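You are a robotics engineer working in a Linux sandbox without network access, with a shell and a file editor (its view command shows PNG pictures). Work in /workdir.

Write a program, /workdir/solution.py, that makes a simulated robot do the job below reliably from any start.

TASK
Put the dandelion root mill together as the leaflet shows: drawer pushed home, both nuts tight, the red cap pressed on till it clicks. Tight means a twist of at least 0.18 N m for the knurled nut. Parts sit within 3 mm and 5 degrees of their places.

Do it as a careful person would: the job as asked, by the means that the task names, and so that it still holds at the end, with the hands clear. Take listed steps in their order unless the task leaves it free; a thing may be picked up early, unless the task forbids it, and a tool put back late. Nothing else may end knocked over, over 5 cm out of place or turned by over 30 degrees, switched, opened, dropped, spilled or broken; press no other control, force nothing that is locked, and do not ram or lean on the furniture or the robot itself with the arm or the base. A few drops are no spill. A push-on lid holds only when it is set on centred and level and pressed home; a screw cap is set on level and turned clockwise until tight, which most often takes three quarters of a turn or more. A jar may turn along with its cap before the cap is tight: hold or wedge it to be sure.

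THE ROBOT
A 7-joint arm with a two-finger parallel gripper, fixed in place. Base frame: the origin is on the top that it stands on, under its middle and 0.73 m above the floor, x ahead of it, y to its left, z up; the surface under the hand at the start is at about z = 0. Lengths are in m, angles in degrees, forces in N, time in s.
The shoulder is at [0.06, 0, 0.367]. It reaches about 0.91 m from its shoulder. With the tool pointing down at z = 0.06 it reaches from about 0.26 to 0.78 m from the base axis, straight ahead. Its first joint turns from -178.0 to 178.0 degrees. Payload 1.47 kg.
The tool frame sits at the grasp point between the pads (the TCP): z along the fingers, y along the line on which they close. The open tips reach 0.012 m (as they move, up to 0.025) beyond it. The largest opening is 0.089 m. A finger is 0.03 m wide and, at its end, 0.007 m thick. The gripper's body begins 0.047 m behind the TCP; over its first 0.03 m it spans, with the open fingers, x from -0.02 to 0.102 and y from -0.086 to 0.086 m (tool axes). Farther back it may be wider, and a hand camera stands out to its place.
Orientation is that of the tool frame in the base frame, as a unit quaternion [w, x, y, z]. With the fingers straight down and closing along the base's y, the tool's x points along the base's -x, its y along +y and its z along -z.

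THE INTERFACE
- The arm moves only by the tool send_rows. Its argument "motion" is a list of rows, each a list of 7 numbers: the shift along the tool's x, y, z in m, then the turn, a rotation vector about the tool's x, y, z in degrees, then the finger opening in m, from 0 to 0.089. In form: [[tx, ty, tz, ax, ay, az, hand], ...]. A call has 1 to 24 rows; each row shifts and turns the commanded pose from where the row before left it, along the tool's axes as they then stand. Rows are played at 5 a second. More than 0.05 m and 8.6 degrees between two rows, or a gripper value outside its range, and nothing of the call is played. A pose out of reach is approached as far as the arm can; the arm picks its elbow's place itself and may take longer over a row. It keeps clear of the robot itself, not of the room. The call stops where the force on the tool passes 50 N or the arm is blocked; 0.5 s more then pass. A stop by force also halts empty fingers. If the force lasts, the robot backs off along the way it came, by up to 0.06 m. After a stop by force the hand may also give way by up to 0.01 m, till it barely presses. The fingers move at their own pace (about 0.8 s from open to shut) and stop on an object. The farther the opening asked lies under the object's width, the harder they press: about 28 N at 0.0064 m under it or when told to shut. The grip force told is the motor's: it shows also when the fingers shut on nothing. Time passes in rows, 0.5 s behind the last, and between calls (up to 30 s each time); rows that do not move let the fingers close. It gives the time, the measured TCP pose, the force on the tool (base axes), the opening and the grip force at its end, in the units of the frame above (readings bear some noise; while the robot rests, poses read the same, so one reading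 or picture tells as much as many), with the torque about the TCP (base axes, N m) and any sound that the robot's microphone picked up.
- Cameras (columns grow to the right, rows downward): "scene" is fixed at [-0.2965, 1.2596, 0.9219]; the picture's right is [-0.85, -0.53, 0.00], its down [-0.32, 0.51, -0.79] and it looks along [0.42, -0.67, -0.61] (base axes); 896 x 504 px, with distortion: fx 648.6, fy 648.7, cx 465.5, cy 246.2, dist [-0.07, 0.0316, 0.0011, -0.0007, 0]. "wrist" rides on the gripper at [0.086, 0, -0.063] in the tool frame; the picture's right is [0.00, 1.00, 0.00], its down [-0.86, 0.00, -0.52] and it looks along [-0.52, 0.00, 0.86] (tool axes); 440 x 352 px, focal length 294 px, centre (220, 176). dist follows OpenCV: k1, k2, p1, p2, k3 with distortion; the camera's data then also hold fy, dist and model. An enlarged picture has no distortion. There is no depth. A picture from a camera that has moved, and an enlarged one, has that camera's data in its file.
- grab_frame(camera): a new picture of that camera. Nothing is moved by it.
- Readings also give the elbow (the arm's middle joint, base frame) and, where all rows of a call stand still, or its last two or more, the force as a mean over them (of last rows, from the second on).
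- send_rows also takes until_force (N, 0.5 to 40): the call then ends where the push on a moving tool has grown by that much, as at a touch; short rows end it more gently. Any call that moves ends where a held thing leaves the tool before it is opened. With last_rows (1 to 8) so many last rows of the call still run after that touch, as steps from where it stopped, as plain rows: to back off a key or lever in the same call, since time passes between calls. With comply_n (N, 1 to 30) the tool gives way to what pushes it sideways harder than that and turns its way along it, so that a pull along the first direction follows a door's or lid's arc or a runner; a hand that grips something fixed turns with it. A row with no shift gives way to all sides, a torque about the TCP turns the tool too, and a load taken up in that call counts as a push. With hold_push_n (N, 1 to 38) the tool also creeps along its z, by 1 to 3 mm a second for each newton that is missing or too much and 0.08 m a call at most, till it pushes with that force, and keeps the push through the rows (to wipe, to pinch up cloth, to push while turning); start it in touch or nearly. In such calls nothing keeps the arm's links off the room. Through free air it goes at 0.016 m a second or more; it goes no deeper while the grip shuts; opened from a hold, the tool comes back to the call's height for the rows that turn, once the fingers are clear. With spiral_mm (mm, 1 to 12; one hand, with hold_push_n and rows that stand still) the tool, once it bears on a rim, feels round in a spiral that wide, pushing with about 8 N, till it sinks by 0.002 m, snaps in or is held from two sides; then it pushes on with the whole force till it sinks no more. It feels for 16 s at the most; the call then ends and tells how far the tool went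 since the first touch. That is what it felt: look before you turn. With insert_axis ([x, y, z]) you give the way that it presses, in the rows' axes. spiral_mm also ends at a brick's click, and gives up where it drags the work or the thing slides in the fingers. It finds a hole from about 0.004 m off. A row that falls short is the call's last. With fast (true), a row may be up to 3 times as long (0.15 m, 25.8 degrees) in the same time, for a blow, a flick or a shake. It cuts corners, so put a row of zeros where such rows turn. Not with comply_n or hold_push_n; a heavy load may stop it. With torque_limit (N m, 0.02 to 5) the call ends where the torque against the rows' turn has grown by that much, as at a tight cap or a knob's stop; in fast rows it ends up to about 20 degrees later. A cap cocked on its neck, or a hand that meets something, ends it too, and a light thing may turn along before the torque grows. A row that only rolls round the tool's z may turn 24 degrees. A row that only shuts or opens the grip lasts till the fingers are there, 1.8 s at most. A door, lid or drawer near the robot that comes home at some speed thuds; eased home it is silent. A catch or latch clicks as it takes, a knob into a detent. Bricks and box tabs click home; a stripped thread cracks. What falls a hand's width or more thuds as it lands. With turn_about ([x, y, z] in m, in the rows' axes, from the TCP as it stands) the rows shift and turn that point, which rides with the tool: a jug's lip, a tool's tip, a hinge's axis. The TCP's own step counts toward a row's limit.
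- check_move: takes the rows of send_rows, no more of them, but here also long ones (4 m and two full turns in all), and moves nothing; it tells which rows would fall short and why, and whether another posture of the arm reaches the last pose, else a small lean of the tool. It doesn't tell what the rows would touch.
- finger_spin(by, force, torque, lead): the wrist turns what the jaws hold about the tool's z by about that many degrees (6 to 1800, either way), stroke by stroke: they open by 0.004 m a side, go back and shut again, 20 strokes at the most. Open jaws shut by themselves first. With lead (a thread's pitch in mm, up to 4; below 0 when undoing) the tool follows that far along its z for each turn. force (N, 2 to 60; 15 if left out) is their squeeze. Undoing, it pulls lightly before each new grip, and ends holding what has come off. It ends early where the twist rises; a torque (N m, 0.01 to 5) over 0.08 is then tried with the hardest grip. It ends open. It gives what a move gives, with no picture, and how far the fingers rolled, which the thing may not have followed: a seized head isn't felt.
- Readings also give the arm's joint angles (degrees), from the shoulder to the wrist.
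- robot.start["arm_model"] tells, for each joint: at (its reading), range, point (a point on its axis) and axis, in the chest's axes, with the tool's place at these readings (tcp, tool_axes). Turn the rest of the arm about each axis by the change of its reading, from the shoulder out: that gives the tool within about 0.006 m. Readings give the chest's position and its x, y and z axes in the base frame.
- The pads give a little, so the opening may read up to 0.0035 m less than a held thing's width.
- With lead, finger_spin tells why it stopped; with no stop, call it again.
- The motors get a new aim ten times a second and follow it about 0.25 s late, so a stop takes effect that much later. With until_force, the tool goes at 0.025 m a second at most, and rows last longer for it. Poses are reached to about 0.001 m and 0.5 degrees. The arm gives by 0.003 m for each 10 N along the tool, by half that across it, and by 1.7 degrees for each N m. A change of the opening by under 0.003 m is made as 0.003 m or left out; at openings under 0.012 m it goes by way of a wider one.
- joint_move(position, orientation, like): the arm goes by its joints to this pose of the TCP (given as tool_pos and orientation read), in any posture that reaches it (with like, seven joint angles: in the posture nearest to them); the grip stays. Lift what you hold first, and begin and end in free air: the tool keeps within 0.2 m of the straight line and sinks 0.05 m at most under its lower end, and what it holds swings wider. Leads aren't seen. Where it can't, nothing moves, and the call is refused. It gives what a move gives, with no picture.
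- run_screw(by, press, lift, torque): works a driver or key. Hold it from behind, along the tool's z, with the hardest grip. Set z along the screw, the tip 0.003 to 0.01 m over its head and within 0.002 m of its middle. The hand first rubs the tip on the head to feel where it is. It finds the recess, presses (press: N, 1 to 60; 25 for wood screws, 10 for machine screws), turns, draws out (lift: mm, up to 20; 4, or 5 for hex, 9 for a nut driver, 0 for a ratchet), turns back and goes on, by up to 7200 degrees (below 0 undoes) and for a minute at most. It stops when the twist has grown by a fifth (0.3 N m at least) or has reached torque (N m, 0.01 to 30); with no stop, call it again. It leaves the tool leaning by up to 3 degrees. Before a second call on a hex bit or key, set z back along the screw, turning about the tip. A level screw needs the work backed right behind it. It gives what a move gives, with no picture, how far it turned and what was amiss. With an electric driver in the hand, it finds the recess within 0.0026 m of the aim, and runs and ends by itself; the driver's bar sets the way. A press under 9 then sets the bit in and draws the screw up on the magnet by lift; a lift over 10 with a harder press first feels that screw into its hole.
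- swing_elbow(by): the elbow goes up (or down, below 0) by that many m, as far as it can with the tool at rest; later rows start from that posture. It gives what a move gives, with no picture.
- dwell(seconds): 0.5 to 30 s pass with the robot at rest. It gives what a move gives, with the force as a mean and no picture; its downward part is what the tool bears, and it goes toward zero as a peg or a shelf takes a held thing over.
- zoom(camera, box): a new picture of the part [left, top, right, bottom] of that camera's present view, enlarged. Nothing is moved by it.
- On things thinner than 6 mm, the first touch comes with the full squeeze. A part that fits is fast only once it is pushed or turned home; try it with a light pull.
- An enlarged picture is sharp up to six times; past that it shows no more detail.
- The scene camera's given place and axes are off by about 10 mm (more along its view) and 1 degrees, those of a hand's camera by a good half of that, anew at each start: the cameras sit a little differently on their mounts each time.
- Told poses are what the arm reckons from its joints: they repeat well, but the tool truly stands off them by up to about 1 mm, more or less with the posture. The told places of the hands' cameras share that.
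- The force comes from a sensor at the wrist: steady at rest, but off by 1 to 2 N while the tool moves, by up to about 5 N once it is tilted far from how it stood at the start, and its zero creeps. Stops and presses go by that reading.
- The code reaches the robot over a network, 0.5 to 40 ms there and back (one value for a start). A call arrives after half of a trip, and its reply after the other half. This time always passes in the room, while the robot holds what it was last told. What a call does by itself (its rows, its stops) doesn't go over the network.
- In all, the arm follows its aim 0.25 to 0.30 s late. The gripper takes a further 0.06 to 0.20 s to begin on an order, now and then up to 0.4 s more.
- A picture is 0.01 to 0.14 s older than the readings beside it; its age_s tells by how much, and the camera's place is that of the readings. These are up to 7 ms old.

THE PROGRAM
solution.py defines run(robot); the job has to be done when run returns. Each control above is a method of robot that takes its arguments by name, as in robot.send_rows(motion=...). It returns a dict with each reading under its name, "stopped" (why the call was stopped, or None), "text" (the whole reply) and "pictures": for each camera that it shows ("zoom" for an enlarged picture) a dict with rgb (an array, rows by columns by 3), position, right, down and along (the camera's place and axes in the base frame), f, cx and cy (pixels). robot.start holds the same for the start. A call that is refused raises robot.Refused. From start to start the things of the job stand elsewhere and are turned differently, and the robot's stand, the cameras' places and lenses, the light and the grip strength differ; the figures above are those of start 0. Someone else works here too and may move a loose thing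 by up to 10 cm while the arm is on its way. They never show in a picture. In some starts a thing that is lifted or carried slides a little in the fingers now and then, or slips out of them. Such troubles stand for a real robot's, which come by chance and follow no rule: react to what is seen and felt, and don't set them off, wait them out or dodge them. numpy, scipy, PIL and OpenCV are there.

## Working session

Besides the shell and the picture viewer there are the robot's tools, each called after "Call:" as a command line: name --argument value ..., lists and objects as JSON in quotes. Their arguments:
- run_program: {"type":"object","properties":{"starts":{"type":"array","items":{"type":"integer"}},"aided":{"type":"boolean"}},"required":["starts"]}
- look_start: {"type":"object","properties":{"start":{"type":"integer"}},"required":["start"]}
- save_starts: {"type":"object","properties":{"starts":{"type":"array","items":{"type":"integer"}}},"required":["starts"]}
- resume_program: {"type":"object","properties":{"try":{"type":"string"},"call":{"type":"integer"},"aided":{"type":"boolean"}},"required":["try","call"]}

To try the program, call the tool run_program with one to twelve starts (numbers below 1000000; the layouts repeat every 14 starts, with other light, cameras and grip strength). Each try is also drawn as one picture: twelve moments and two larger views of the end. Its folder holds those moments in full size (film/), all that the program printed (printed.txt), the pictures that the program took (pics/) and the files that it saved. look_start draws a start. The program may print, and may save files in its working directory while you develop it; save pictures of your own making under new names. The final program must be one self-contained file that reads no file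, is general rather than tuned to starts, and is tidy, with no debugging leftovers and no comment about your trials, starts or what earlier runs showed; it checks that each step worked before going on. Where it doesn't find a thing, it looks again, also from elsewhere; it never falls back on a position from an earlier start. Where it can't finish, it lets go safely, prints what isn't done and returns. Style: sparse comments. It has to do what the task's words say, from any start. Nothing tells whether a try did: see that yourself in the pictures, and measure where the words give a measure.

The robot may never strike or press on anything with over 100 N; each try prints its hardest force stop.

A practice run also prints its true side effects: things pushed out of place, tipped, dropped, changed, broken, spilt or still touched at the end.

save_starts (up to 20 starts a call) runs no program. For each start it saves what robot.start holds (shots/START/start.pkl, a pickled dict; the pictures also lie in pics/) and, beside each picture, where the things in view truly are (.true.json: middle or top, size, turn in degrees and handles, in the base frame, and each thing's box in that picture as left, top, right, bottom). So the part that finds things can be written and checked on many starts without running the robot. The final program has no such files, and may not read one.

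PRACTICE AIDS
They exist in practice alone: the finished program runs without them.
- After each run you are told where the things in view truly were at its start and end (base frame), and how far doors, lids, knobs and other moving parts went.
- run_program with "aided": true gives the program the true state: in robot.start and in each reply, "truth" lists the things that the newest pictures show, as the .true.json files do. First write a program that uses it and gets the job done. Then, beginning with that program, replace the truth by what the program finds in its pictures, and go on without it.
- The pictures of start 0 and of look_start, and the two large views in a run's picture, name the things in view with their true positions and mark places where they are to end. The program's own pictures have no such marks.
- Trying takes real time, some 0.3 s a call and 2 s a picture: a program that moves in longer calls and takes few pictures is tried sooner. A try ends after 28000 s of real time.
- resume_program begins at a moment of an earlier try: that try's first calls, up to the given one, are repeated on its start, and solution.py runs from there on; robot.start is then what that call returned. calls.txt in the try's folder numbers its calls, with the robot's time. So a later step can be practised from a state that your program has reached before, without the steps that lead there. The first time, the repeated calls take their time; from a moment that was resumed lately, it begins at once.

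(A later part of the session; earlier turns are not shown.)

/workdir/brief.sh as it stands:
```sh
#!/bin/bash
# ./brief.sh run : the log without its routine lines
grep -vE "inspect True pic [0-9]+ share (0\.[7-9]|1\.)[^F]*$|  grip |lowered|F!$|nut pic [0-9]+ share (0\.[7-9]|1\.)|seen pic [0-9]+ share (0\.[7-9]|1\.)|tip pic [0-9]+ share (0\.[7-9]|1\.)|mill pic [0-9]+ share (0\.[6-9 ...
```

```bash
cd /workdir && cut -c1-200 runs/029_start8/log.txt | tail -90; ls runs/029_start1 runs/029_start5
```

```text
309 hold True pic 309 share 0.73 [22.4 0.2 57.7] turn [-0.1 -0.1 1.2] gap 9.9 q [2.6 -30.1]
313 send_r24 until=4 m=[0.2 30.4 140.3] F=[0.2 -0.3 0.2] Tz=-0.03 g=9.9 F!
315 send_r19 until=8 m=[-0.1 30.8 140.1] F=[0 -0.2 0.3] Tz=-0.03 g=9.9 F!
316 hold True pic 316 share 0.92 [24.6 -0.1 57.7] turn [0 0 -0.6] gap 9.9 q [2.8 -29.7]
317 send_r1 hold_=9,spira=4 m=[-2.5 27.1 123.4] F=[0.2 -0.7 0.6] Tz=-0.01 g=9.9 went: [-0.0023, -0.0028, -0.0164] | SANK
318 lowered [-2.2 -3. 68.4] yaw -90.3 lean 1.3
320 send_r7 m=[-4.3 44.3 137.5] F=[0.3 0 0.3] Tz=-0.05 g=19.4 out of reach, approached as far as the arm can: row 3 (row 3: the arm is stretched; short by 0.012 m and 0.0 degrees)
329 seen pic 329 share 0.15 None
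329 TROUBLE the spindle isn't on its seat
329 recover
330 == the spindle (t=542 real=1470)
330 find
451 found ('spindle', 96, '[-612. 197.8 0.3] yaw 138.2 lean 0.0')
452 truth [17.7 -19.7 124.3] tilt 37 | mine [-656.9 237.9 9.]
452 shift spindle
454 elbow send_rows [70 44.4 46.3 106.1 -41.8 22.3 -1.4]
454 send_r21 m=[-633.6 212. 179.7] F=[1.9 -3.4 2.3] Tz=-0.01 g=0.0 stops so far: 1, the hardest at 68 N | stopped in row 21: the force on the tool passed its limit at 68 N (the readings are from after
454 TROUBLE the arm didn't get where it was sent (stopped in row 21: the force on the tool passed its limit at 68 N (the readings are from after the stop); the commanded pose is now the measured one)
454 recover
455 dwell m=[-633.3 212.1 179.6] F=[1.7 -3. 1.8] Tz=0.01 g=0.0 stops so far: 1, the hardest at 68 N
456 elbow send_rows [24.2 7.6 93.9 115.3 -8.5 65.4 -16.8]
456 send_r9 m=[-559.9 54. 339.2] F=[0.1 -0.3 -0.5] Tz=-0.03 g=0.0 stops so far: 1, the hardest at 68 N
457 == the spindle (t=726 real=1760)
457 shift spindle
458 elbow send_rows [24.4 7.6 93.7 115.2 -8.5 65.5 -16.9]
458 send_r3 m=[-559.7 54.3 339.3] F=[0.2 -0.2 -0.3] Tz=-0.02 g=0.0 stops so far: 1, the hardest at 68 N
460 elbow send_rows [70.9 44.3 45.2 105.7 -42.2 22.1 -0.7]
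460 send_r12 m=[-631.8 215.2 177.7] F=[1.9 -3.7 3.2] Tz=-0.02 g=0.0 stops so far: 2, the hardest at 68 N | stopped in row 12: the force on the tool passed its limit at 66 N (the readings are from afte
460 TROUBLE the arm didn't get where it was sent (stopped in row 12: the force on the tool passed its limit at 66 N (the readings are from after the stop); the commanded pose is now the measured one)
460 recover
461 dwell m=[-631.8 215.1 177.7] F=[1.7 -3.8 2.8] Tz=-0.02 g=0.0 stops so far: 2, the hardest at 68 N
462 elbow send_rows [24.2 5.7 92.7 115. -6.2 65.5 -18.6]
462 send_r9 m=[-557.6 55.6 339.9] F=[0.2 -0.1 -0.4] Tz=-0.02 g=0.0 stops so far: 2, the hardest at 68 N
463 == the spindle (t=734 real=1768)
463 shift spindle
464 elbow send_rows [24.3 5.6 92.6 115. -6.2 65.5 -18.7]
464 send_r3 m=[-557.6 55.6 340.1] F=[0 -0.2 -0.3] Tz=-0.02 g=0.0 stops so far: 2, the hardest at 68 N
466 elbow send_rows [71. 44.3 45.1 105.7 -42.1 22.1 -0.9]
466 send_r12 m=[-631.7 214.8 176.6] F=[2.3 -3.9 3.1] Tz=-0.01 g=1.5 stops so far: 3, the hardest at 69 N | stopped in row 12: the force on the tool passed its limit at 69 N (the readings are from afte
466 TROUBLE the arm didn't get where it was sent (stopped in row 12: the force on the tool passed its limit at 69 N (the readings are from after the stop); the commanded pose is now the measured one)
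466 recover
467 dwell m=[-631.7 214.8 176.6] F=[2.2 -3.7 3.] Tz=-0.01 g=1.5 stops so far: 3, the hardest at 69 N
468 elbow send_rows [23.5 4.8 93.1 115.2 -5.1 65. -19.9]
468 send_r9 m=[-557.6 56.3 338.9] F=[0.2 -0.3 -0.4] Tz=-0.03 g=0.0 stops so far: 3, the hardest at 69 N
469 == the spindle (t=743 real=1775)
469 shift spindle
470 elbow send_rows [23.6 4.8 93. 115.2 -5.1 65. -19.9]
470 send_r3 m=[-557.6 56.2 338.9] F=[0.2 -0.5 -0.4] Tz=-0.03 g=0.0 stops so far: 3, the hardest at 69 N
472 elbow send_rows [70.5 44.5 45.9 105.2 -41.4 23. -1.7]
472 send_r12 m=[-632.3 215.7 180.1] F=[2.6 -3.3 2.] Tz=-0.04 g=5.3 stops so far: 4, the hardest at 69 N | stopped in row 12: the force on the tool passed its limit at 63 N (the readings are from after
472 TROUBLE the arm didn't get where it was sent (stopped in row 12: the force on the tool passed its limit at 63 N (the readings are from after the stop); the commanded pose is now the measured one)
472 recover
473 dwell m=[-632.2 215.5 179.3] F=[1.7 -3.1 2.5] Tz=0.0 g=0.0 stops so far: 4, the hardest at 69 N
474 elbow send_rows [20.6 6.1 96.7 115.6 -6.9 64.9 -18.]
474 send_r9 m=[-558. 54.7 339.6] F=[0.2 -0.2 -0.4] Tz=-0.02 g=0.0 stops so far: 4, the hardest at 69 N
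475 == the spindle (t=752 real=1782)
475 shift spindle
476 elbow send_rows [20.9 6. 96.3 115.5 -6.7 64.9 -18.2]
476 send_r3 m=[-557.9 54.9 339.6] F=[0.2 -0.2 -0.7] Tz=-0.03 g=0.0 stops so far: 4, the hardest at 69 N
478 elbow send_rows [70.7 44.2 45.3 105.8 -41.9 22.2 -0.7]
478 send_r12 m=[-630.8 215. 178.] F=[2. -3.5 2.6] Tz=-0.02 g=0.0 stops so far: 5, the hardest at 69 N | stopped in row 12: the force on the tool passed its limit at 52 N (the readings are from after t
478 TROUBLE the arm didn't get where it was sent (stopped in row 12: the force on the tool passed its limit at 52 N (the readings are from after the stop); the commanded pose is now the measured one)
478 recover
479 dwell m=[-630.8 215.1 177.9] F=[1.6 -3.8 2.9] Tz=-0.01 g=0.0 stops so far: 5, the hardest at 69 N
480 elbow send_rows [22.4 5.3 94.3 115.2 -5.8 65.1 -18.7]
480 send_r9 m=[-556.8 56.1 339.3] F=[0.2 0 -0.1] Tz=-0.02 g=0.0 stops so far: 5, the hardest at 69 N
481 == the spindle (t=760 real=1789)
481 shift spindle
482 elbow send_rows [22.4 5.2 94.3 115.2 -5.7 65.2 -18.7]
482 send_r3 m=[-557. 55.9 339.5] F=[0.2 -0.2 -0.4] Tz=-0.03 g=0.0 stops so far: 5, the hardest at 69 N
484 send_r12 m=[-632.3 216.1 177.] F=[1.9 -4.2 3.5] Tz=-0.02 g=1.5 stops so far: 6, the hardest at 72 N | stopped in row 12: the force on the tool passed its limit at 72 N (the readings are from after
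484 TROUBLE the arm didn't get where it was sent (stopped in row 12: the force on the tool passed its limit at 72 N (the readings are from after the stop); the commanded pose is now the measured one)
484 recover
485 dwell m=[-632.3 216.3 177.1] F=[1.8 -3.6 2.9] Tz=0.0 g=1.1 stops so far: 6, the hardest at 72 N
486 elbow send_rows [28. 5. 88.6 114.4 -5.3 65.9 -19.2]
486 send_r9 m=[-558. 56.8 340.4] F=[0.2 0 -0.7] Tz=-0.02 g=0.0 stops so far: 6, the hardest at 72 N
487 == the spindle (t=769 real=1796)
487 shift spindle
488 elbow send_rows [28.1 5.1 88.5 114.4 -5.4 66. -19.2]
488 send_r3 m=[-557.9 56.6 340.5] F=[0.4 -0.2 -0.5] Tz=-0.02 g=0.0 stops so far: 6, the hardest at 72 N
490 elbow send_rows [70.5 44.4 45.6 105.8 -41.9 22.1 -1.3]
490 send_r12 m=[-631.7 215. 177.9] F=[1.3 -3.3 1.8] Tz=-0.01 g=0.0 stops so far: 7, the hardest at 72 N | stopped in row 12: the force on the tool passed its limit at 66 N (the readings are from after
490 TROUBLE the arm didn't get where it was sent (stopped in row 12: the force on the tool passed its limit at 66 N (the readings are from after the stop); the commanded pose is now the measured one)
490 recover
491 dwell m=[-631.7 215.4 177.9] F=[1.3 -3.1 2.3] Tz=0.0 g=0.0 stops so far: 7, the hardest at 72 N
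492 elbow send_rows [22.2 5.2 94.8 115.2 -6. 65.2 -18.7]
492 send_r9 m=[-558.2 55.5 340.2] F=[0 -0.2 -0.3] Tz=-0.02 g=0.0 stops so far: 7, the hardest at 72 N
494 elbow send_rows [22.2 5.2 94.8 115.2 -6. 65.3 -18.7]
494 send_r1 m=[-557.9 55.5 340.1] F=[0.1 -0.2 -0.3] Tz=-0.02 g=0.0 stops so far: 7, the hardest at 72 N
494 end t 778.6 real 1806
runs/029_start1:
log.txt
pics
printed.txt
solution.py

runs/029_start5:
log.txt
pics
printed.txt
solution.py
```

```bash
cd /workdir && cat runs/029_start1/printed.txt | head; cat runs/029_start1/log.txt | tail -5 | cut -c1-200; cat runs/029_start5/log.txt | tail -5 | cut -c1-200; for s in 9 12 13; do ls runs/029_start$s; tail -3 runs/029_start$s/log.txt | cut -c1-200; done; free -m; ./brief.sh 029_start8 200 | sed -n '/== the spindle/,/329 recover/p' | head -60
```

```text
the drawer in its slot: the arm didn't get where it was sent (dropped)
the spindle: the arm didn't get where it was sent (dropped)
144 TROUBLE the arm didn't get where it was sent (dropped)
144 recover
145 == the spindle (t=250 real=358)
145 find
261 elbow send_rows [19.9 10.7 -49.6 106.8 3.6 65.3 80.9]
207 find
235 found ('hopper', 180, '[-297. 197.3 -0.8] yaw 43.9 lean 0.0')
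236 truth [-167.1 14.1 22.2] tilt 0 | mine [-297. 197.3 22.2]
241 inspect False pic 241 share 0.40 [0 0 0] [0 0 0] FALL 180
241 find
log.txt
pics
printed.txt
solution.py
216 elbow send_rows [134.2 -7.6 -69.5 127.8 -4.2 30.7 -8.5]
218 elbow send_rows [134.1 -7.6 -69.4 127.9 -4.3 30.7 -8.3]
223 elbow send_rows [132.1 -1.9 -66.6 115.8 -1.9 64.5 -8.5]
log.txt
pics
printed.txt
solution.py
190 recover
191 == the drawer in its slot (t=258 real=489)
191 find
log.txt
pics
printed.txt
solution.py
102 recover
103 == the ring burr (t=190 real=297)
103 find
               total        used        free      shared  buff/cache   available
Mem:            3984         339        3606          13         265        3645
Swap:              0           0           0
126 == the spindle (t=216 real=327)
134 grip [-0.8 0 104.] gap 9.9 q [-7. 40.9]
137 DROPPED spindle [82.9 14.2 260.8]
137 TROUBLE the arm didn't get where it was sent (dropped)
137 recover
138 == the spindle (t=235 real=343)
138 find
166 found ('spindle', 96, '[232.5 -89.5 0.3] yaw -149.2 lean 0.0')
167 truth [171.6 16.6 73.3] tilt 0 | mine [180.8 -120.3 9.]
168 elbow send_rows [-31.1 75.6 52.3 138.9 5. -62.5 -64.7]
172 inspect False pic 172 share 0.60 [0 0 0] [0 0 0] FALL 96
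172 find
180 found ('spindle', 96, '[232.5 -90 0.3] yaw -149.7 lean 0.0')
181 truth [171.6 16.6 73.3] tilt 0 | mine [180.6 -120.4 9.]
185 inspect False pic 185 share 0.64 [0 0 0] [0 0 0] FALL 96
185 find
193 found ('spindle', 96, '[232.7 -89.7 0.3] yaw -149.5 lean 0.0')
194 truth [171.6 16.6 73.3] tilt 0 | mine [180.8 -120.3 9.]
198 inspect False pic 198 share 0.66 [0 0 0] [0 0 0] FALL 96
198 find
206 found ('spindle', 96, '[232.4 -89.5 0.3] yaw -149.4 lean 0.0')
207 truth [171.6 16.6 73.3] tilt 0 | mine [180.6 -120.1 9.]
211 inspect False pic 211 share 0.61 [0 0 0] [0 0 0] FALL 96
211 find
218 found ('spindle', 96, '[232.2 -89.9 0.3] yaw -149.5 lean 0.0')
219 truth [171.6 16.6 73.3] tilt 0 | mine [180.4 -120.5 9.]
223 inspect False pic 223 share 0.59 [0 0 0] [0 0 0] FALL 96
223 find
230 found ('spindle', 96, '[232.4 -90 0.3] yaw -149.7 lean 0.0')
231 truth [171.6 16.6 73.3] tilt 0 | mine [180.4 -120.4 9.]
236 inspect False pic 236 share 0.63 [0 0 0] [0 0 0] FALL 96
236 find
243 found ('spindle', 96, '[232.6 -89.9 0.3] yaw -149.8 lean 0.0')
244 truth [171.6 16.6 73.3] tilt 0 | mine [180.6 -120.2 9.]
248 inspect False pic 248 share 0.65 [0 0 0] [0 0 0] FALL 96
248 find
255 found ('spindle', 96, '[232.5 -90.1 0.3] yaw -149.7 lean 0.0')
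256 truth [171.6 16.6 73.3] tilt 0 | mine [180.5 -120.5 9.]
260 inspect False pic 260 share 0.60 [0 0 0] [0 0 0] FALL 96
260 find
267 found ('spindle', 96, '[232.4 -90.1 0.3] yaw -149.6 lean 0.0')
268 truth [171.6 16.6 73.3] tilt 0 | mine [180.4 -120.6 9.]
273 inspect True pic 273 share 0.64 [1.1 0 0] [0 0 -0.1] FALL 96
277 grip [16.5 0 72.1] gap 9.9 q [17.2 -19.5]
288 hold True pic 288 share 0.90 [26.4 -0.3 69.1] turn [0.1 -0.4 -1.1] gap 9.9 q [-0.1 -10]
289 send_r1 hold_=9,spira=4 m=[12.8 25. 153.8] F=[1.3 -2.9 8.] Tz=0.08 g=9.9 went: [-0.0001, 0.0038, -0.002]
290 dwell m=[12.9 25.1 153.8] F=[1.4 -2.9 8.] Tz=0.07 g=9.9 
293 hold True pic 293 share 0.88 [23.9 0.8 69.1] turn [-0.1 0 1.2] gap 9.9 q [0.1 -9.9]
294 send_r1 hold_=9,spira=4 m=[10 22.5 149.8] F=[2.4 -4.9 7.8] Tz=0.09 g=10.3 went: [-0.0028, -0.0026, -0.0039]
295 dwell m=[9.9 22.6 149.9] F=[2.4 -4.9 7.9] Tz=0.09 g=10.3 
296 send_r1 m=[9.7 22.4 150] F=[2.4 -2.7 2.7] Tz=0.06 g=10.3 
298 hold True pic 298 share 0.82 [22.5 2. 66.] turn [-0.2 3.9 2.5] gap 9.9 q [0.6 -7.6]
299 send_r1 hold_=9,spira=4 m=[9.9 25.2 145.5] F=[1.1 -0.3 4.8] Tz=0.05 g=9.9 went: [0.0, 0.0029, -0.0042]
300 dwell m=[9.9 25.1 145.5] F=[1.3 -0.6 4.7] Tz=0.03 g=9.9 
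303 hold True pic 303 share 0.94 [22.5 0.1 57.5] turn [0.8 7.8 -1.9] gap 9.9 q [1.2 -7.8]
305 TROUBLE the spindle didn't go down on its seat
305 recover
306 == the spindle (t=485 real=1393)
309 hold True pic 309 share 0.73 [22.4 0.2 57.7] turn [-0.1 -0.1 1.2] gap 9.9 q [2.6 -30.1]
317 send_r1 hold_=9,spira=4 m=[-2.5 27.1 123.4] F=[0.2 -0.7 0.6] Tz=-0.01 g=9.9 went: [-0.0023, -0.0028, -0.0164] | SANK
```

```bash
cd /workdir && ls runs/029_start8 runs/029_start8/film; cat tmp/log.py
```

```text
runs/029_start8:
calls.txt
film
film.png
log.pkl
log.txt
pics
printed.txt
solution.py

runs/029_start8/film:
00_0s.png
01_30s.png
02_63s.png
03_118s.png
04_152s.png
05_184s.png
06_260s.png
07_309s.png
08_367s.png
09_455s.png
10_666s.png
11_779s.png


# ======== dev logging (not part of the final program)
import pickle as _pk, re as _re, traceback as _tb, time as _time, sys as _sys
np.set_printoptions(precision=1, suppress=True, linewidth=200)
_L = open('log.txt', 'w'); _PICS = []; _S = dict(n=0, A=None, pic=None)
def _log(*a):
    print(_re.sub(r'(?<=\S) +', ' ', ' '.join(map(str, (_S['n'], *a)))).replace('[ ', '[').replace(' ]', ']').replace('-0. ', '0 ').replace('-0.]', '0]').replace('0. ', '0 ').replace('0.]', '0]'), file=_L, flush=True)
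_KNOWN = ('clock', 'tool_pos', 'orientation', 'ft_force', 'ft_torque', 'finger_gap', 'finger_force', 'joint angles', 'elbow', 'chest', 'joints allow', 'mean force', 'out of reach, approached as far as the arm can: row 1')
class _Spy:
    def __init__(s, r): s._r = r; s.start = r.start; s.Refused = r.Refused
    def __getattr__(s, name):
        f = getattr(s._r, name)
        def g(**k):
            _S['n'] += 1
            out = f(**k); A = _S['A']; _S['t'] = out.get('clock', _S.get('t'))
            if name in ('zoom', 'grab_frame'):
                _S['pic'] = _S['n']
                if out.get('truth'): _S['truth'] = out['truth']
                return out
            extra = ' | '.join(l for l in out['text'].split('\n') if l.strip() and not l.startswith(_KNOWN))
            opts = {a: b for a, b in k.items() if a not in ('motion', 'position', 'orientation', 'like', 'seconds')}
            p = np.array(out['tool_pos']) * 1000
            if A is not None and A.mill.pose is not None: p = apply(inverse(A.mill.pose), p)
            for a, b in (('the force on the tool changed by as much as was asked', 'FORCE'), ("; the commanded pose now lies on the row's line, as far along as the tool got", '')):
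                extra = extra.replace(a, b)
            F = np.array(out['ft_force'])
            if A is not None and A.mill.pose is not None: F = F @ A.mill.pose[:3, :3]
            extra = _re.sub(r'stopped in row \d+: FORCE', 'F!', extra); opts.pop('insert_axis', 0)
            if abs(out['joint angles'][2]) > 45 and name != 'dwell': _log('  elbow', name, np.array(out['joint angles']))
            opts = {a: round(b, 1) if isinstance(b, float) and b > 1 else b for a, b in opts.items() if a not in ('lead', 'force', 'torque')}
            extra = extra.replace('stopped: the twist at the wrist rose to the torque asked for', 'TIGHT').replace('stopped in row 1: it sank and bears again, or is held from two sides; the commanded pose is now the measured one', 'SANK').replace('the tool went since the first touch', 'went')
            if name != 'swing_elbow' and (set(opts) - {'until_force', 'like'} or extra or np.linalg.norm(F) > 3.5):
                _log(f"  {name[:6]}{len(k.get('motion', '')) or ''} {','.join(f'{a[:5]}={b}' for a, b in opts.items())} m={p} F={F} Tz={out['ft_torque'][2]} g={out['finger_gap']*1000:.1f} {extra[:420]}")
            return out
        return g
def _d(a, b):
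    d = inverse(a) @ b; return f"{d[:3,3]} {rotvec(d)}"
def _wrap(cls, name, after=None, say=1):
    f = getattr(cls, name)
    def g(self, *a, **k):
        names = [x.kind.name for x in a if isinstance(x, Thing)]
        if say and name in ('shift', 'put_aside', 'find', 'recover', 'stand_up'): _log(name, *names)
        st = dict(hold=self.hold, pose=a[0].pose if names else None)
        r = f(self, *a, **k)
        if after: after(self, a, r, st)
        return r
    setattr(cls, name, g)
_fit = fit
_BEST = {}
def fit(model, pose, views, reach=4.0, spreads=FLAT, others=(), about=None):
    r = _fit(model, pose, views, reach, spreads, others, about)
    f = _sys._getframe(1)
    while f.f_code.co_name in ('<genexpr>', '<listcomp>', 'fitted'): f = f.f_back
    who = f.f_code.co_name
    if who not in ('rate', 'find_mill', 'find_leaflet'):
        A = _S['A']; key = _S['pic']
        if key not in _BEST or r[1] > _BEST[key]['share']:
            _BEST[key] = dict(n=key, who=who, pic=dict(views[0].picture), mount=views[0].mount.copy(), before=_BEST.get(key, dict(before=pose))['before'], after=r[0], share=r[1],
                          model=([k for k, v in globals().items() if v is model or getattr(v, 'model', None) is model] + [f'{k}.falls[{i}]' for k, v in globals().items() if isinstance(v, Kind) for i, f in enumerate(v.falls) if f.model is model])[:1], tool=A.arm.pose, gap=A.arm.gap)
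    return r
def _last(): 
    b = _BEST.get(_S['pic']); return f"pic {b['n']} share {b['share']:.2f}" if b else f"pic {_S['pic']} nofit"
def _m(s, p):
    if p is None: return None
    d = inverse(s.mill.pose) @ p; return f"{d[:3,3]} yaw {yaw_of(d):.1f} lean {lean_of(d):.1f}"
for _n in ('stack', 'shift', 'put_aside', 'find', 'start_nut', 'run_down', 'tighten_nuts', 'fit_crank', 'set_cap', 'press_cap', 'aim_crank', 'slide_drawer_in', 'push_drawer_home', 'recover', 'stand_up'):
    if hasattr(Assembly, _n): _wrap(Assembly, _n, (lambda s, a, r, st: _log('    found', *[(t.kind.name, round(lean_of(t.kind.rest)), _m(s, t.pose)) for t in a[0] if len(a[0]) < 3 or t.pose is None])) if _n == 'find' else None)
_wrap(Assembly, 'inspect', lambda s, a, r, st: _log('    inspect', r, _last(), _d(st['pose'], a[0].pose), f'FALL {lean_of(a[0].kind.rest):.0f}' if a[0].kind is not a[0].kind.part else ''), 0)
_wrap(Assembly, 'close_on', lambda s, a, r, st: _log('    grip', s.hold[:3, 3], 'gap', round(s.arm.gap, 1), 'q', s.arm.joints[[2, 6]]), 0)
_wrap(Assembly, 'check_hold', lambda s, a, r, st: _log('    hold', r, _last(), s.hold[:3, 3], 'turn', rotvec(s.hold @ inverse(st['hold'])), 'gap', round(s.arm.gap, 1), 'q', s.arm.joints[[2, 6]]), 0)
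_wrap(Assembly, 'measure_mill', lambda s, a, r, st: _log('    mill', _last(), _m(s, r)) if _BEST[_S['pic']]['share'] < 0.6 or apart(r, s.mill.pose) > 0.8 else 0, 0)
_wrap(Assembly, 'measure_tip', lambda s, a, r, st: _log('    tip', _last(), _m(s, r)), 0)
_wrap(Assembly, 'measure', lambda s, a, r, st: _log('    seen', _last(), _m(s, r)), 0)
_wrap(Assembly, 'nut_height', lambda s, a, r, st: _log('    nut', _last(), r and round(r, 2)), 0)
_wrap(Assembly, 'lower', lambda s, a, r, st: _log('    lowered', _m(s, s.arm.pose @ s.hold)), 0)
_wrap(Assembly, 'locate_mill', lambda s, a, r, st: _log('    mill', s.mill.pose[:3, 3], round(yaw_of(s.mill.pose), 1), 'mount', s.mount[:3, 3], rotvec(s.mount)))
_wrap(Assembly, 'mosaic', lambda s, a, r, st: _PICS.append(dict(n=_S['n'], pic=dict(r.picture), tool=s.arm.pose, gap=s.arm.gap)), 0)
_STATES = {}
def _state(A):
    ix = {id(t): k for k, t in enumerate(A.things)}; f = lambda t: None if t is None else ix[id(t)]
    return dict(left=len(A.todo), mount=A.mount.copy(), lens=A.lens, leaflet=getattr(A, 'leaflet', None), colour=A.colour, held=f(A.held), hold=A.hold, width=A.width,
                aim=A.arm.aim, opening=A.arm.opening, clicks=A.arm.clicks, tip=A.tip, cbc=A.clicks_before_cap, nut_tools={f(k): v for k, v in A.nut_tools.items()},
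                things=[dict(place=t.place, base=f(t.base), rider=f(t.rider), fitted=t.fitted, misses=t.misses, near=t.near, fall=([t.kind.part] + t.kind.part.falls).index(t.kind)) for t in A.things],
                start={k: v for k, v in _S['start'].items() if k in ('arm_model', 'chest position')})
def _restore(A, s):
    g = lambda k: None if k is None else A.things[k]
    A.todo = A.todo[-s['left']:]; A.mount[:] = s['mount']; A.lens = s['lens']; A.colour = s['colour']
    A.held, A.hold, A.width = g(s['held']), s['hold'], s['width']; A.arm.aim, A.arm.opening, A.arm.clicks = s['aim'], s['opening'], s['clicks']
    A.tip, A.clicks_before_cap = s['tip'], s['cbc']
    A.nut_tools = {g(k): v for k, v in s['nut_tools'].items()}
    for t, d in zip(A.things, s['things']):
        t.place, t.base, t.rider, t.fitted, t.misses, t.near = d['place'], g(d['base']), g(d['rider']), d['fitted'], d['misses'], d['near']
        t.kind = ([t.kind.part] + t.kind.part.falls)[d.get('fall', 0)]
    A.place_leaflet(s['leaflet'])
def _marked(name, f):
    def g():
        _STATES[_S['n']] = _pk.loads(_pk.dumps(_state(_S['A']))); _log(f"== {name} (t={_S.get('t') or 0:.0f} real={_time.time() - _S['t0']:.0f})")
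        try: f()
        except Trouble: raise
        except Exception: _log(_tb.format_exc()); raise
    return g
_init = Assembly.__init__
def _i(self, robot):
    _init(self, robot); _S['A'] = self
    if _RESUME: _restore(self, _RESUME)
    self.todo = [(n, _marked(n, f)) for n, f in self.todo]
Assembly.__init__ = _i
def _t(self, *a):
    _log('TROUBLE', *a); Exception.__init__(self, *a)
Trouble.__init__ = _t
_run = run
_RESUME = _RESUMES = None
def run(robot):
    global _RESUME
    if _RESUMES: _RESUME = min(_RESUMES, key=lambda s: np.linalg.norm(s['aim'][:3, 3] - np.array(robot.start['tool_pos']) * 1000))
    _S['t0'] = _time.time(); spy = _Spy(robot)
    if _RESUME:
        spy.start = dict(robot.start, **_RESUME['start']); _S['n'] = _RESUME['n']
        if 'wrist' not in spy.start.get('pictures', {}): spy.start['pictures'] = spy.grab_frame(camera='wrist')['pictures']
    _S['start'] = spy.start
    try:
        _run(spy)
    except Exception:
        _log(_tb.format_exc()); print(_tb.format_exc()[-600:])
    finally:
        A = _S['A']
        _pk.dump(dict(pics=list(_BEST.values()), mill=A.mill.pose, mount=A.mount, states=_STATES, extra=_PICS), open('log.pkl', 'wb'))
        _log('end t', _S.get('t'), 'real', round(_time.time() - _S['t0']))
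```

```bash
cd /workdir && dmesg 2>/dev/null | tail -20; cat /sys/fs/cgroup/memory.events 2>/dev/null; cat /sys/fs/cgroup/memory.max /sys/fs/cgroup/memory.peak 2>/dev/null; for s in 1 5 9 12 13 8; do echo $s; ls -la --time-style=full-iso runs/029_start$s | awk '{print $5,$7,$9}' | tr '\n' ';'; echo; ls runs/029_start$s/pics | wc -l;  ls -lt --time-style=full-iso runs/029_start$s/pics | sed -n 2,3p; done; df -h /workdir /tmp; du -sh runs
```

```text
1
  ;4096 12:58:42.863015688 .;4096 12:58:57.647016311 ..;20480 13:07:33.655038076 .link;1939 13:07:27.459037814 log.txt;12288 13:07:33.647518985 pics;131 13:04:40.451190366 printed.txt;101174 12:58:41.371881662 solution.py;
224
-rw-r--r-- 1 agent agent    275 1970-01-01 00:00:00.000000000 +0000 000_scene.json
-rw-r--r-- 1 agent agent 669779 1970-01-01 00:00:00.000000000 +0000 000_scene.png
5
  ;4096 12:58:35.179015364 .;4096 12:58:57.647016311 ..;20480 13:08:58.834693926 .link;3156 13:06:46.967036106 log.txt;12288 13:08:58.834058305 pics;242 13:04:44.239030930 printed.txt;101174 12:58:34.224340820 solution.py;
222
-rw-r--r-- 1 agent agent    273 1970-01-01 00:00:00.000000000 +0000 000_scene.json
-rw-r--r-- 1 agent agent 674908 1970-01-01 00:00:00.000000000 +0000 000_scene.png
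9
  ;4096 12:58:43.303015706 .;4096 12:58:57.647016311 ..;16384 13:07:44.936952030 .link;1694 13:07:33.275038060 log.txt;12288 13:07:44.936345990 pics;133 13:04:01.561959710 printed.txt;101174 12:58:41.892247414 solution.py;
214
-rw-r--r-- 1 agent agent    274 1970-01-01 00:00:00.000000000 +0000 000_scene.json
-rw-r--r-- 1 agent agent 780464 1970-01-01 00:00:00.000000000 +0000 000_scene.png
12
  ;4096 12:59:00.059016413 .;4096 12:58:57.647016311 ..;20480 13:09:27.723042887 .link;656 13:07:09.531037058 log.txt;12288 13:09:27.714919992 pics;119 13:07:08.839037029 printed.txt;101174 12:58:57.664599876 solution.py;
332
-rw-r--r-- 1 agent agent    275 1970-01-01 00:00:00.000000000 +0000 000_scene.json
-rw-r--r-- 1 agent agent 781018 1970-01-01 00:00:00.000000000 +0000 000_scene.png
13
  ;4096 12:58:43.039015695 .;4096 12:58:57.647016311 ..;12288 13:07:13.271415711 .link;1331 13:03:39.739992932 log.txt;12288 13:07:13.270656020 pics;62 13:03:39.216537957 printed.txt;101174 12:58:41.455563872 solution.py;
202
-rw-r--r-- 1 agent agent    274 1970-01-01 00:00:00.000000000 +0000 000_scene.json
-rw-r--r-- 1 agent agent 680544 1970-01-01 00:00:00.000000000 +0000 000_scene.png
8
  ;4096 13:29:27.599093496 .;4096 12:58:57.647016311 ..;9279 00:00:00.000000000 calls.txt;4096 13:29:27.411093488 film;1918326 00:00:00.000000000 film.png;79575607 13:29:00.527092354 log.pkl;13062 13:29:00.527092354 log.txt;16384 13:28:01.439089861 pics;1826 13:29:00.499092352 printed.txt;101174 12:58:52.320188563 solution.py;
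380
-rw-r--r-- 1 agent agent    272 1970-01-01 00:00:00.000000000 +0000 000_scene.json
-rw-r--r-- 1 agent agent 708287 1970-01-01 00:00:00.000000000 +0000 000_scene.png
Filesystem      Size  Used Avail Use% Mounted on
/dev/vda        252G  4.5G   77G   6% /
/dev/vda        252G  4.5G   77G   6% /
3.1G	runs
```

```bash
cd /workdir && cat src/c_vision.py
```

```text
# ---------------------------------------------------------------- pictures

class View:
    """A picture and its camera. `mount` is the camera's true pose relative to its told one."""

    def __init__(self, picture, mount=None, screens=()):
        rgb = np.asarray(picture["rgb"], np.float32)
        self.f, self.centre = picture["f"], np.array([picture["cx"], picture["cy"]])
        if picture.get("dist") is not None:
            lens = np.array([[self.f, 0, self.centre[0]], [0, picture["fy"], self.centre[1]], [0, 0, 1]])
            ideal = np.array([[self.f, 0, self.centre[0]], [0, self.f, self.centre[1]], [0, 0, 1]])
            rgb = cv2.undistort(rgb, lens, np.array(picture["dist"], float), None, ideal)
        self.picture, self.image = picture, cv2.GaussianBlur(rgb, (0, 0), 0.6) + 20
        self.size = np.array(rgb.shape[1::-1])
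        axes = np.array([picture["right"], picture["down"], picture["along"]]).T
        self.told = frame(np.array(picture["position"]) * 1000, Rotation.from_matrix(axes).as_matrix())
        self.mount = np.eye(4) if mount is None else mount
        self.screens = list(screens)

    @property
    def pose(self):
        return self.told @ self.mount

    @property
    def eye(self):
        return self.pose[:3, 3]

    def project(self, points, pose=None):
        local = apply(inverse(self.pose if pose is None else pose), points)
        return local[..., :2] / np.maximum(local[..., 2:], 1.0) * self.f + self.centre - 0.5

    def holds(self, pixels, margin=2):
        return ((pixels >= margin) & (pixels <= self.size - 1 - margin)).all(-1)

    def shows(self, points, others=()):
        seen = self.holds(self.project(points))
        for model, pose in [*self.screens, *others]:
            if seen.any():
                back = inverse(pose)
                seen[seen] = ~model.blocks(apply(back, points[seen]), apply(back, self.eye))
        return seen

    def sample(self, pixels):
        maps = np.ascontiguousarray(pixels, np.float32).reshape(len(pixels), -1, 2)
        values = cv2.remap(self.image, maps, None, cv2.INTER_LINEAR, borderMode=cv2.BORDER_REPLICATE)
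        return values.reshape(*pixels.shape[:-1], 3)


class Trace:
    """The visible edges of one model in one view, and where the picture has edges near them."""

    def __init__(self, view, model, pose, others=()):
        self.view = view
        points, tangents = model.edges(apply(inverse(pose), view.eye))
        seen = view.shows(apply(pose, points), others)
        self.points, self.tangents, self.share = points[seen], tangents[seen], seen.mean()

    def match(self, pose, reach):
        view, world = self.view, apply(pose, self.points)
        pixels = view.project(world)
        along = unit(view.project(apply(pose, self.points + 0.1 * self.tangents)) - pixels)
        self.normals = along[:, ::-1] * (1, -1)
        self.grain = np.linalg.norm(world - view.eye, axis=1).mean() / view.f
        self.reach = max(reach, 2 * self.grain)
        span = np.ceil(self.reach / self.grain) + 2
        steps = np.arange(-span, span + 0.1, 0.5)
        lines = pixels[:, None] + steps[None, :, None] * self.normals[:, None]
        strips = [view.sample(lines + k * along[:, None]) for k in (-1.5, 0, 1.5)]
        profile = np.mean(strips, 0)
        across = np.linalg.norm(profile[:, 2:] - profile[:, :-2], axis=2)
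        lengthwise = np.linalg.norm(strips[2] - strips[0], axis=2)[:, 2:-2] / 3
        before, here, after = across[:, :-2], across[:, 1:-1], across[:, 2:]
        contrast = here / profile[:, 2:-2].mean(2)
        peak = (here >= before) & (here > after) & (contrast > 0.015) & (here > 2 * lengthwise)
        peak &= view.holds(lines[:, 2:-2], 1)
        offsets = steps[2:-2] + 0.25 * (before - after) / np.minimum(before - 2 * here + after, -1e-6)
        merit = peak * contrast / (contrast + 0.08) * np.exp(-(offsets * self.grain / self.reach) ** 2)
        best = (np.arange(len(pixels)), merit.argmax(1))
        self.strength = peak[best] * contrast[best] / (contrast[best] + 0.05)
        self.targets = pixels + np.where(peak[best], offsets[best], 0)[:, None] * self.normals

    def errors(self, pose, camera=None):
        pixels = self.view.project(apply(pose, self.points), camera)
        return ((pixels - self.targets) * self.normals).sum(1) * self.grain

    def agrees(self, pose):
        return (self.strength > 0.3) & (np.abs(self.errors(pose)) < max(0.8 * self.grain, 0.35))


def solve(residuals, traces, x, spreads):
    """One robust Gauss-Newton round from x; `spreads` tells how far each unknown is likely to lie from zero."""
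    weights = np.concatenate([t.strength * 20 / (len(t.points) + 40) / (0.05 + 0.2 * t.grain) ** 2 for t in traces])
    widths = np.concatenate([np.full(len(t.points), 0.6 * t.reach) for t in traces])
    base, prior = residuals(x), 1 / np.square(spreads)
    jacobian = np.array([residuals(x + 0.01 * d) - base for d in np.eye(len(x))]).T / 0.01
    step = np.zeros(len(x))
    for _ in range(8):
        w = weights / (1 + ((base + jacobian @ step) / widths) ** 2) ** 2
        step = -np.linalg.solve(jacobian.T @ (jacobian * w[:, None]) + np.diag(prior), jacobian.T @ (w * base) + prior * x)
    return x + step


def agreement(traces, pose):
    return float(np.concatenate([t.agrees(pose) for t in traces]).mean())


SHARE = itemgetter(1)


def crosswise(step):
    return [(0, 0), (-step, 0), (step, 0), (0, -step), (0, step)]


def fit(model, pose, views, reach=4.0, spreads=FLAT, others=(), about=None):
    """Moves a model onto the pictures' edges; gives its pose and the share of its edges that were met.

    `spreads` holds its freedom to shift and to turn, in the frame `about` (its own by default).
    """
    about = pose if about is None else about
    local = inverse(about) @ pose

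    def moved(d):
        return about @ frame(d[:3], d[3:]) @ local

    x, traces = np.zeros(6), []
    for k, r in enumerate([reach, reach] + [r for r in (12, 8, 5, 3, 2, 1.2, 0.8, 0.6) if r < reach]):
        if k % 3 == 0:
            traces = [t for t in (Trace(v, model, moved(x), others) for v in views) if len(t.points) > 8]
        if not traces:
            return pose, 0.0
        for t in traces:
            t.match(moved(x), r)
        x = solve(lambda d: np.concatenate([t.errors(moved(d)) for t in traces]), traces, x, spreads)
    return moved(x), agreement(traces, moved(x))


def fit_mount(mill, sightings, mount):
    """Fits the mill and the hand camera's mounting together; `mount` is changed in place.

    sightings: views, each with the mill's pose as fitted to it alone.
    """
    x, spreads = np.zeros(12), (30, 30, 1, FIXED, FIXED, 20, 8, 8, 20, 1, 1, 1)
    for reach in (1.5, 1.5, 1.2, 0.8, 0.6):
        traces = [Trace(view, IRONWORK, pose) for view, pose in sightings]
        for t, (_, pose) in zip(traces, sightings):
            t.match(pose, reach)

        def residuals(d):
            return np.concatenate([t.errors(mill @ frame(d[:3], d[3:6]), t.view.told @ frame(d[6:9], d[9:])) for t in traces])

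        for width in (50, 10, 3, reach):
            for t in traces:
                t.reach = width
            x = solve(residuals, traces, x, spreads)
        mount[:] = frame(x[6:9], x[9:])
        sightings = [(view, mill @ frame(x[:3], x[3:6])) for view, _ in sightings]
    return sightings[0][1], agreement(traces, sightings[0][1])


# ---------------------------------------------------------------- searching

CELL = 1.5


def likeness(colour, rgb, bench):
    """How well colours suit a named one, from 0 to 1. They are judged against the bench's, whatever the light."""
    c = np.log(rgb / bench)
    light, red, yellow = c.mean(-1), c[..., 0] - c[..., 1], c[..., 1] - c[..., 2]
    margin = {
        "red": lambda: np.minimum((red - 0.12) / 0.04, (0.1 - yellow) / 0.04),
        "brown": lambda: np.minimum((-0.2 - light) / 0.08, (red - 0.01) / 0.02),
        "pine": lambda: np.minimum((red + yellow - 0.03) / 0.03, (light + 0.45) / 0.08),
        "iron": lambda: np.minimum((-0.06 - red - yellow) / 0.03, (0.2 - light) / 0.08),
        "pale": lambda: np.minimum((-0.03 - red - yellow) / 0.03, (light + 0.05) / 0.1),
        "steel": lambda: (-0.03 - red - yellow) / 0.03,
        "brass": lambda: np.maximum((yellow - 0.17) / 0.05, (light - 0.35) / 0.08),
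    }[colour]()
    return 1 / (1 + np.exp(-np.clip(margin, -20, 20)))


class Plan:
    """A view laid flat at any height, over a square of the bench."""

    def __init__(self, view, middle, half):
        self.view, self.layers = view, {}
        ticks = np.arange(-half, half + CELL, CELL)
        grid = np.stack(np.meshgrid(middle[0] + ticks, middle[1] + ticks), -1)
        inside = view.holds(view.project(np.dstack([grid, np.full(grid.shape[:2], 30.0)])), -10)
        rows, columns = np.flatnonzero(inside.any(1)), np.flatnonzero(inside.any(0))
        self.grid = grid[rows[0]:rows[-1] + 1, columns[0]:columns[-1] + 1] if inside.sum() > 100 else None

    def layer(self, z, skip):
        """The colours, and the edges' directions as doubled angles, at every skip-th cell."""
        if (z, skip) not in self.layers:
            pixels = self.view.project(np.dstack([self.grid, np.full(self.grid.shape[:2], float(z))]))
            rgb = self.view.sample(pixels)
            smooth = cv2.GaussianBlur(np.log(rgb), (0, 0), 0.6)
            gx, gy = (cv2.Sobel(smooth, cv2.CV_32F, *d, scale=1 / 8) for d in ((1, 0), (0, 1)))
            field = np.dstack([(gy * gy - gx * gx).sum(2), -2 * (gx * gy).sum(2)])
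            field *= (self.view.holds(pixels) / ((gx * gx + gy * gy).sum(2) + 0.06 ** 2))[..., None]
            field = cv2.GaussianBlur(field.astype(np.float32), (0, 0), 0.3 + 0.4 * skip)
            self.layers[z, skip] = rgb[::skip, ::skip], field[::skip, ::skip]
        return self.layers[z, skip]


def correlate(image, points, values, skip):
    cells = np.round(points[:, :2] / (CELL * skip)).astype(int)
    half = np.abs(cells).max()
    kernel = np.zeros((2 * half + 1,) * 2, np.float32)
    np.add.at(kernel, (cells[:, 1] + half, cells[:, 0] + half), values)
    return cv2.filter2D(np.asarray(image, np.float32), -1, kernel, borderType=cv2.BORDER_CONSTANT)


def search(kind, plan, bench=None, count=3, yaws=None, floor=0.0):
    """The poses where a kind's outline and colour match a plan best."""
    if plan.grid is None:
        return []
    skip = 2 if kind.model.radius > 45 else 1
    grid, middle = plan.grid[::skip, ::skip], kind.model.middle * (1, 1, 0)
    if yaws is None:
        yaws = np.arange(0, kind.period, 5 * (3 - skip)) if kind.period else [0]
    total = sum(len(points) for _, points, _ in kind.outline)
    if kind.paint:
        spots = np.array(kind.paint[1], float) - middle
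        painted = likeness(kind.paint[0], plan.layer(floor + round(spots[:, 2].mean()), skip)[0], bench)
    best, best_yaw = np.zeros(grid.shape[:2]), np.zeros(grid.shape[:2])
    for yaw in yaws:
        score = 0
        for z, points, tangents in kind.outline:
            field, turned = plan.layer(floor + z, skip)[1], apply(at(yaw=yaw), points - middle)
            doubled = 2 * (np.arctan2(tangents[:, 1], tangents[:, 0]) + np.radians(yaw))
            score += correlate(field[..., 0], turned, np.cos(doubled) / total, skip)
            score += correlate(field[..., 1], turned, np.sin(doubled) / total, skip)
        if kind.paint:
            score *= correlate(painted, apply(at(yaw=yaw), spots), 1 / len(spots), skip)
        best_yaw[score > best] = yaw
        best = np.maximum(best, score)
    poses = []
    while len(poses) < count and best.max() > 0.06:
        cell = np.unravel_index(best.argmax(), best.shape)
        poses.append(at(*grid[cell], floor, best_yaw[cell]) @ frame(-middle))
        best[np.linalg.norm(grid - grid[cell], axis=2) < 0.6 * kind.model.radius + 6] = 0
    return poses


def rate(kind, pose, view, bench, others):
    """Fits a guess in one view; gives its merit and pose. The merit is None where the view shows too little of it."""
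    if Trace(view, kind.model, pose, others).share < 0.6:
        return None, pose
    pose, share = fit(kind.model, pose, [view], 3, kind.freedom, others)
    spots = apply(pose, kind.paint[1])
    spots = spots[view.shows(spots, others)]
    painted = likeness(kind.paint[0], view.sample(view.project(spots)), bench).mean() if len(spots) else 0.5
    return float(share * (0.4 + 0.6 * painted)), pose


def sightings_of(kind, plans, bench, others):
    """The places where a kind may stand, best first, each with its mean merit in the views that show it."""
    found, middle = [], np.mean(kind.paint[1], 0)
    turns = [frame(middle, (0, 0, yaw)) @ frame(-middle) for yaw in kind.mistakes]
    for plan in plans:
        for guess in [g @ turn for g in search(kind, plan, bench) for turn in turns]:
            if any(apart(guess, pose) < 6 and merit > 0.55 for merit, pose in found):
                continue
            if any(overlap(kind.model, guess, *other) for other in others):
                continue
            merit, guess = rate(kind, guess, plan.view, bench, others)
            if merit and merit > 0.3:
                rated = [rate(kind, guess, p.view, bench, others)[0] for p in plans if p is not plan]
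                found.append((float(np.mean([merit] + [m for m in rated if m is not None])), guess))
    return sorted(found, key=lambda f: -f[0])


LOOSE = (30, 30, 10, 1.5, 1.5, 20)


def find_mill(view, middle, half, yaws=None):
    """The best fit of the mill in one view, with its share of met edges. The camera's told height may be far off."""
    plan = Plan(view, middle, half)
    guesses = [pose for floor in (-20, 0, 20) for pose in search(MILL, plan, None, 1 if yaws else 2, yaws, floor)]
    fits = [fit(MILL.model, pose @ at(yaw=yaw), [view], 6, LOOSE) for pose in guesses for yaw in (0, 90, 180, 270)]
    return max(fits, key=SHARE, default=(None, 0.0))


def find_leaflet(view, near):
    """The leaning white board: where the inside of its border is brightest against the outside."""
    slant = unit([0, 145, 265])
    border = [((x, h), (0, k)) for x in np.linspace(-180, 180, 7) for h, k in ((0, -1), (302, 1))]
    border += [((k * 210, h), (k, 0)) for h in np.linspace(30, 270, 6) for k in (-1, 1)]
    bands = np.array([[(x + 14 * s * dx) * np.array([1, 0, 0]) + (h + 14 * s * dh) * slant for (x, h), (dx, dh) in border]
                      for s in (-1, 1)])
    pale = np.log(cv2.dilate(view.image.min(2), np.ones((3, 3))))
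    ticks = np.arange(-450, 451, 12)
    places = np.array([near + (x, y, 0) for x in ticks for y in ticks if np.hypot(x, y) < 450])
    best = (0.0, None)
    for yaw in range(0, 360, 4):
        pixels = view.project(places[:, None, None] + apply(at(yaw=yaw), bands))
        columns, rows = np.clip(pixels, 0, view.size - 1).astype(int).transpose(3, 0, 1, 2)
        steps = np.minimum(pale[rows, columns][:, 0] - pale[rows, columns][:, 1], 0.35) * view.holds(pixels).all(1)
        k = steps.mean(1).argmax()
        best = max(best, (steps[k].mean(), at(*places[k], yaw)), key=lambda b: b[0])
    return fit(LEAFLET, best[1], [view], 15, (30, 30, FIXED, FIXED, FIXED, 10))[0] if best[0] > 0.15 else None
```

View /workdir/runs/029_start8/film.png

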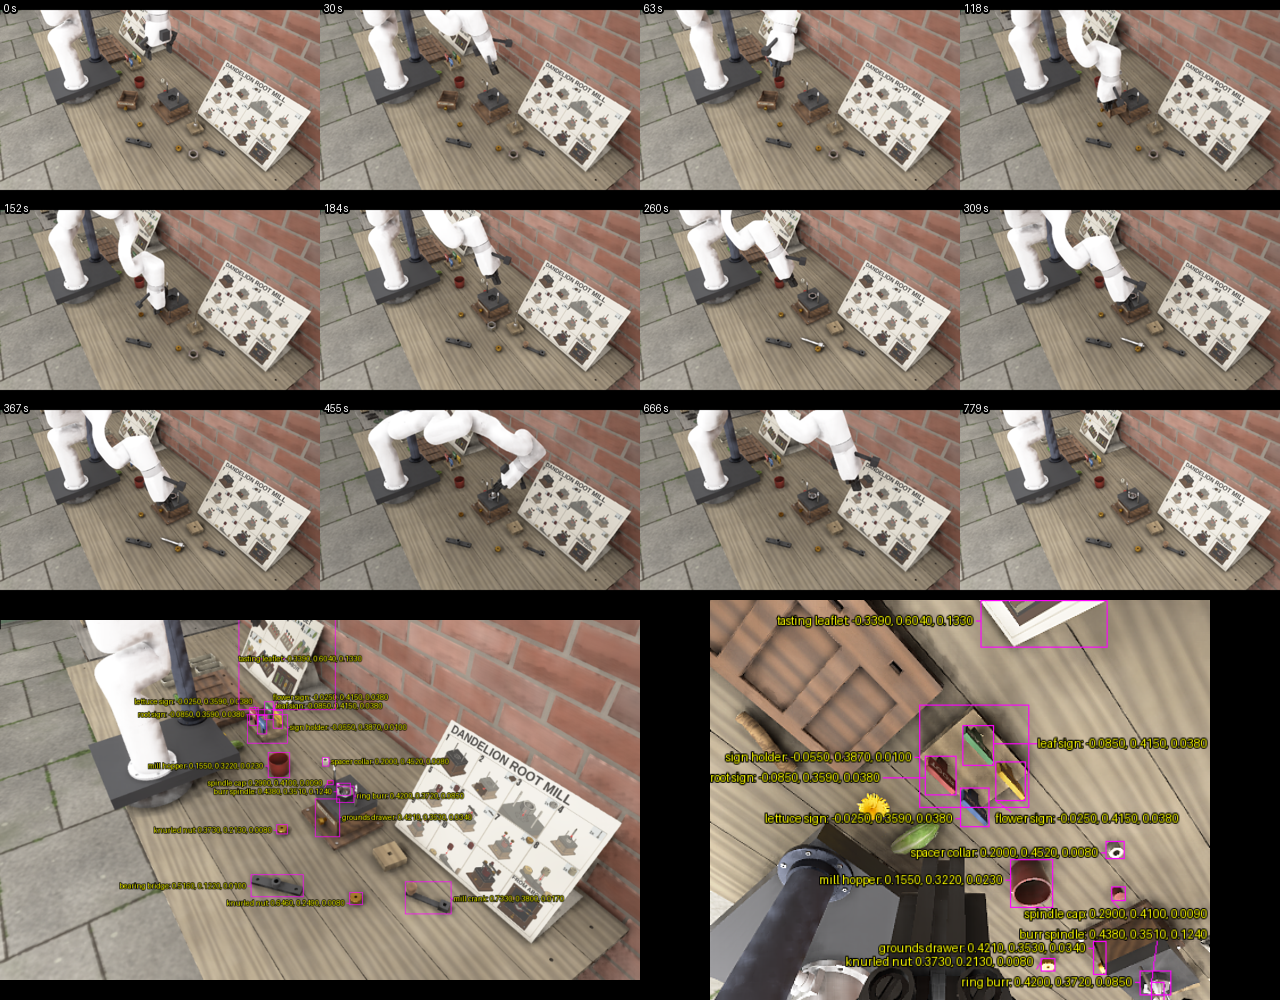

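```bash
cd /workdir && for d in runs/0{0,1}* runs/02[0-4]*; do [ -f $d/log.txt ] && awk -v d=$(basename $d) '/== /{step=$0; sub(/^[0-9]+ == /,"",step); sub(/ \(t=.*/,"",step)} /TROUBLE/ && /left the|slipped|no longer|leaves/ {print d, "|", step}' $d/log.txt; done | sort | uniq -c | head -60; grep -h "TROUBLE" runs/024*/log.txt | cut -c1-160 | sed 's/^[0-9]* //' | sort | uniq -c | sort -rn | head -20
```

```text
      1 014_start14 | the right nut
      1 014_start18 | the left nut
      1 014_start18 | the ring burr
      1 015_start20 | the left nut
      1 015_start21 | the left nut
      1 015_start24 | the crank
      1 017_start12 | finding the parts
      2 021_start20 | the collar
      1 024_start34 | the drawer in its slot
      3 024_start34 | the left nut
      6 TROUBLE there is no free spot for the ring burr
      4 TROUBLE the cap can't be reached
      2 TROUBLE the nut wasn't gripped
      2 TROUBLE the arm didn't get where it was sent (stopped in row 5: the held thing left the tool; the commanded pose is now the measured one)
      1 TROUBLE the ring burr wasn't gripped
      1 TROUBLE the nut can't be reached
      1 TROUBLE the drawer caught on its way in
      1 TROUBLE the cap wasn't gripped
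      1 TROUBLE the cap isn't on its seat
      1 TROUBLE the arm didn't get where it was sent (stopped in row 4: the held thing left the tool; the commanded pose is now the measured one)
      1 TROUBLE the arm didn't get where it was sent (stopped in row 13: the held thing left the tool; the commanded pose is now the measured one)
```

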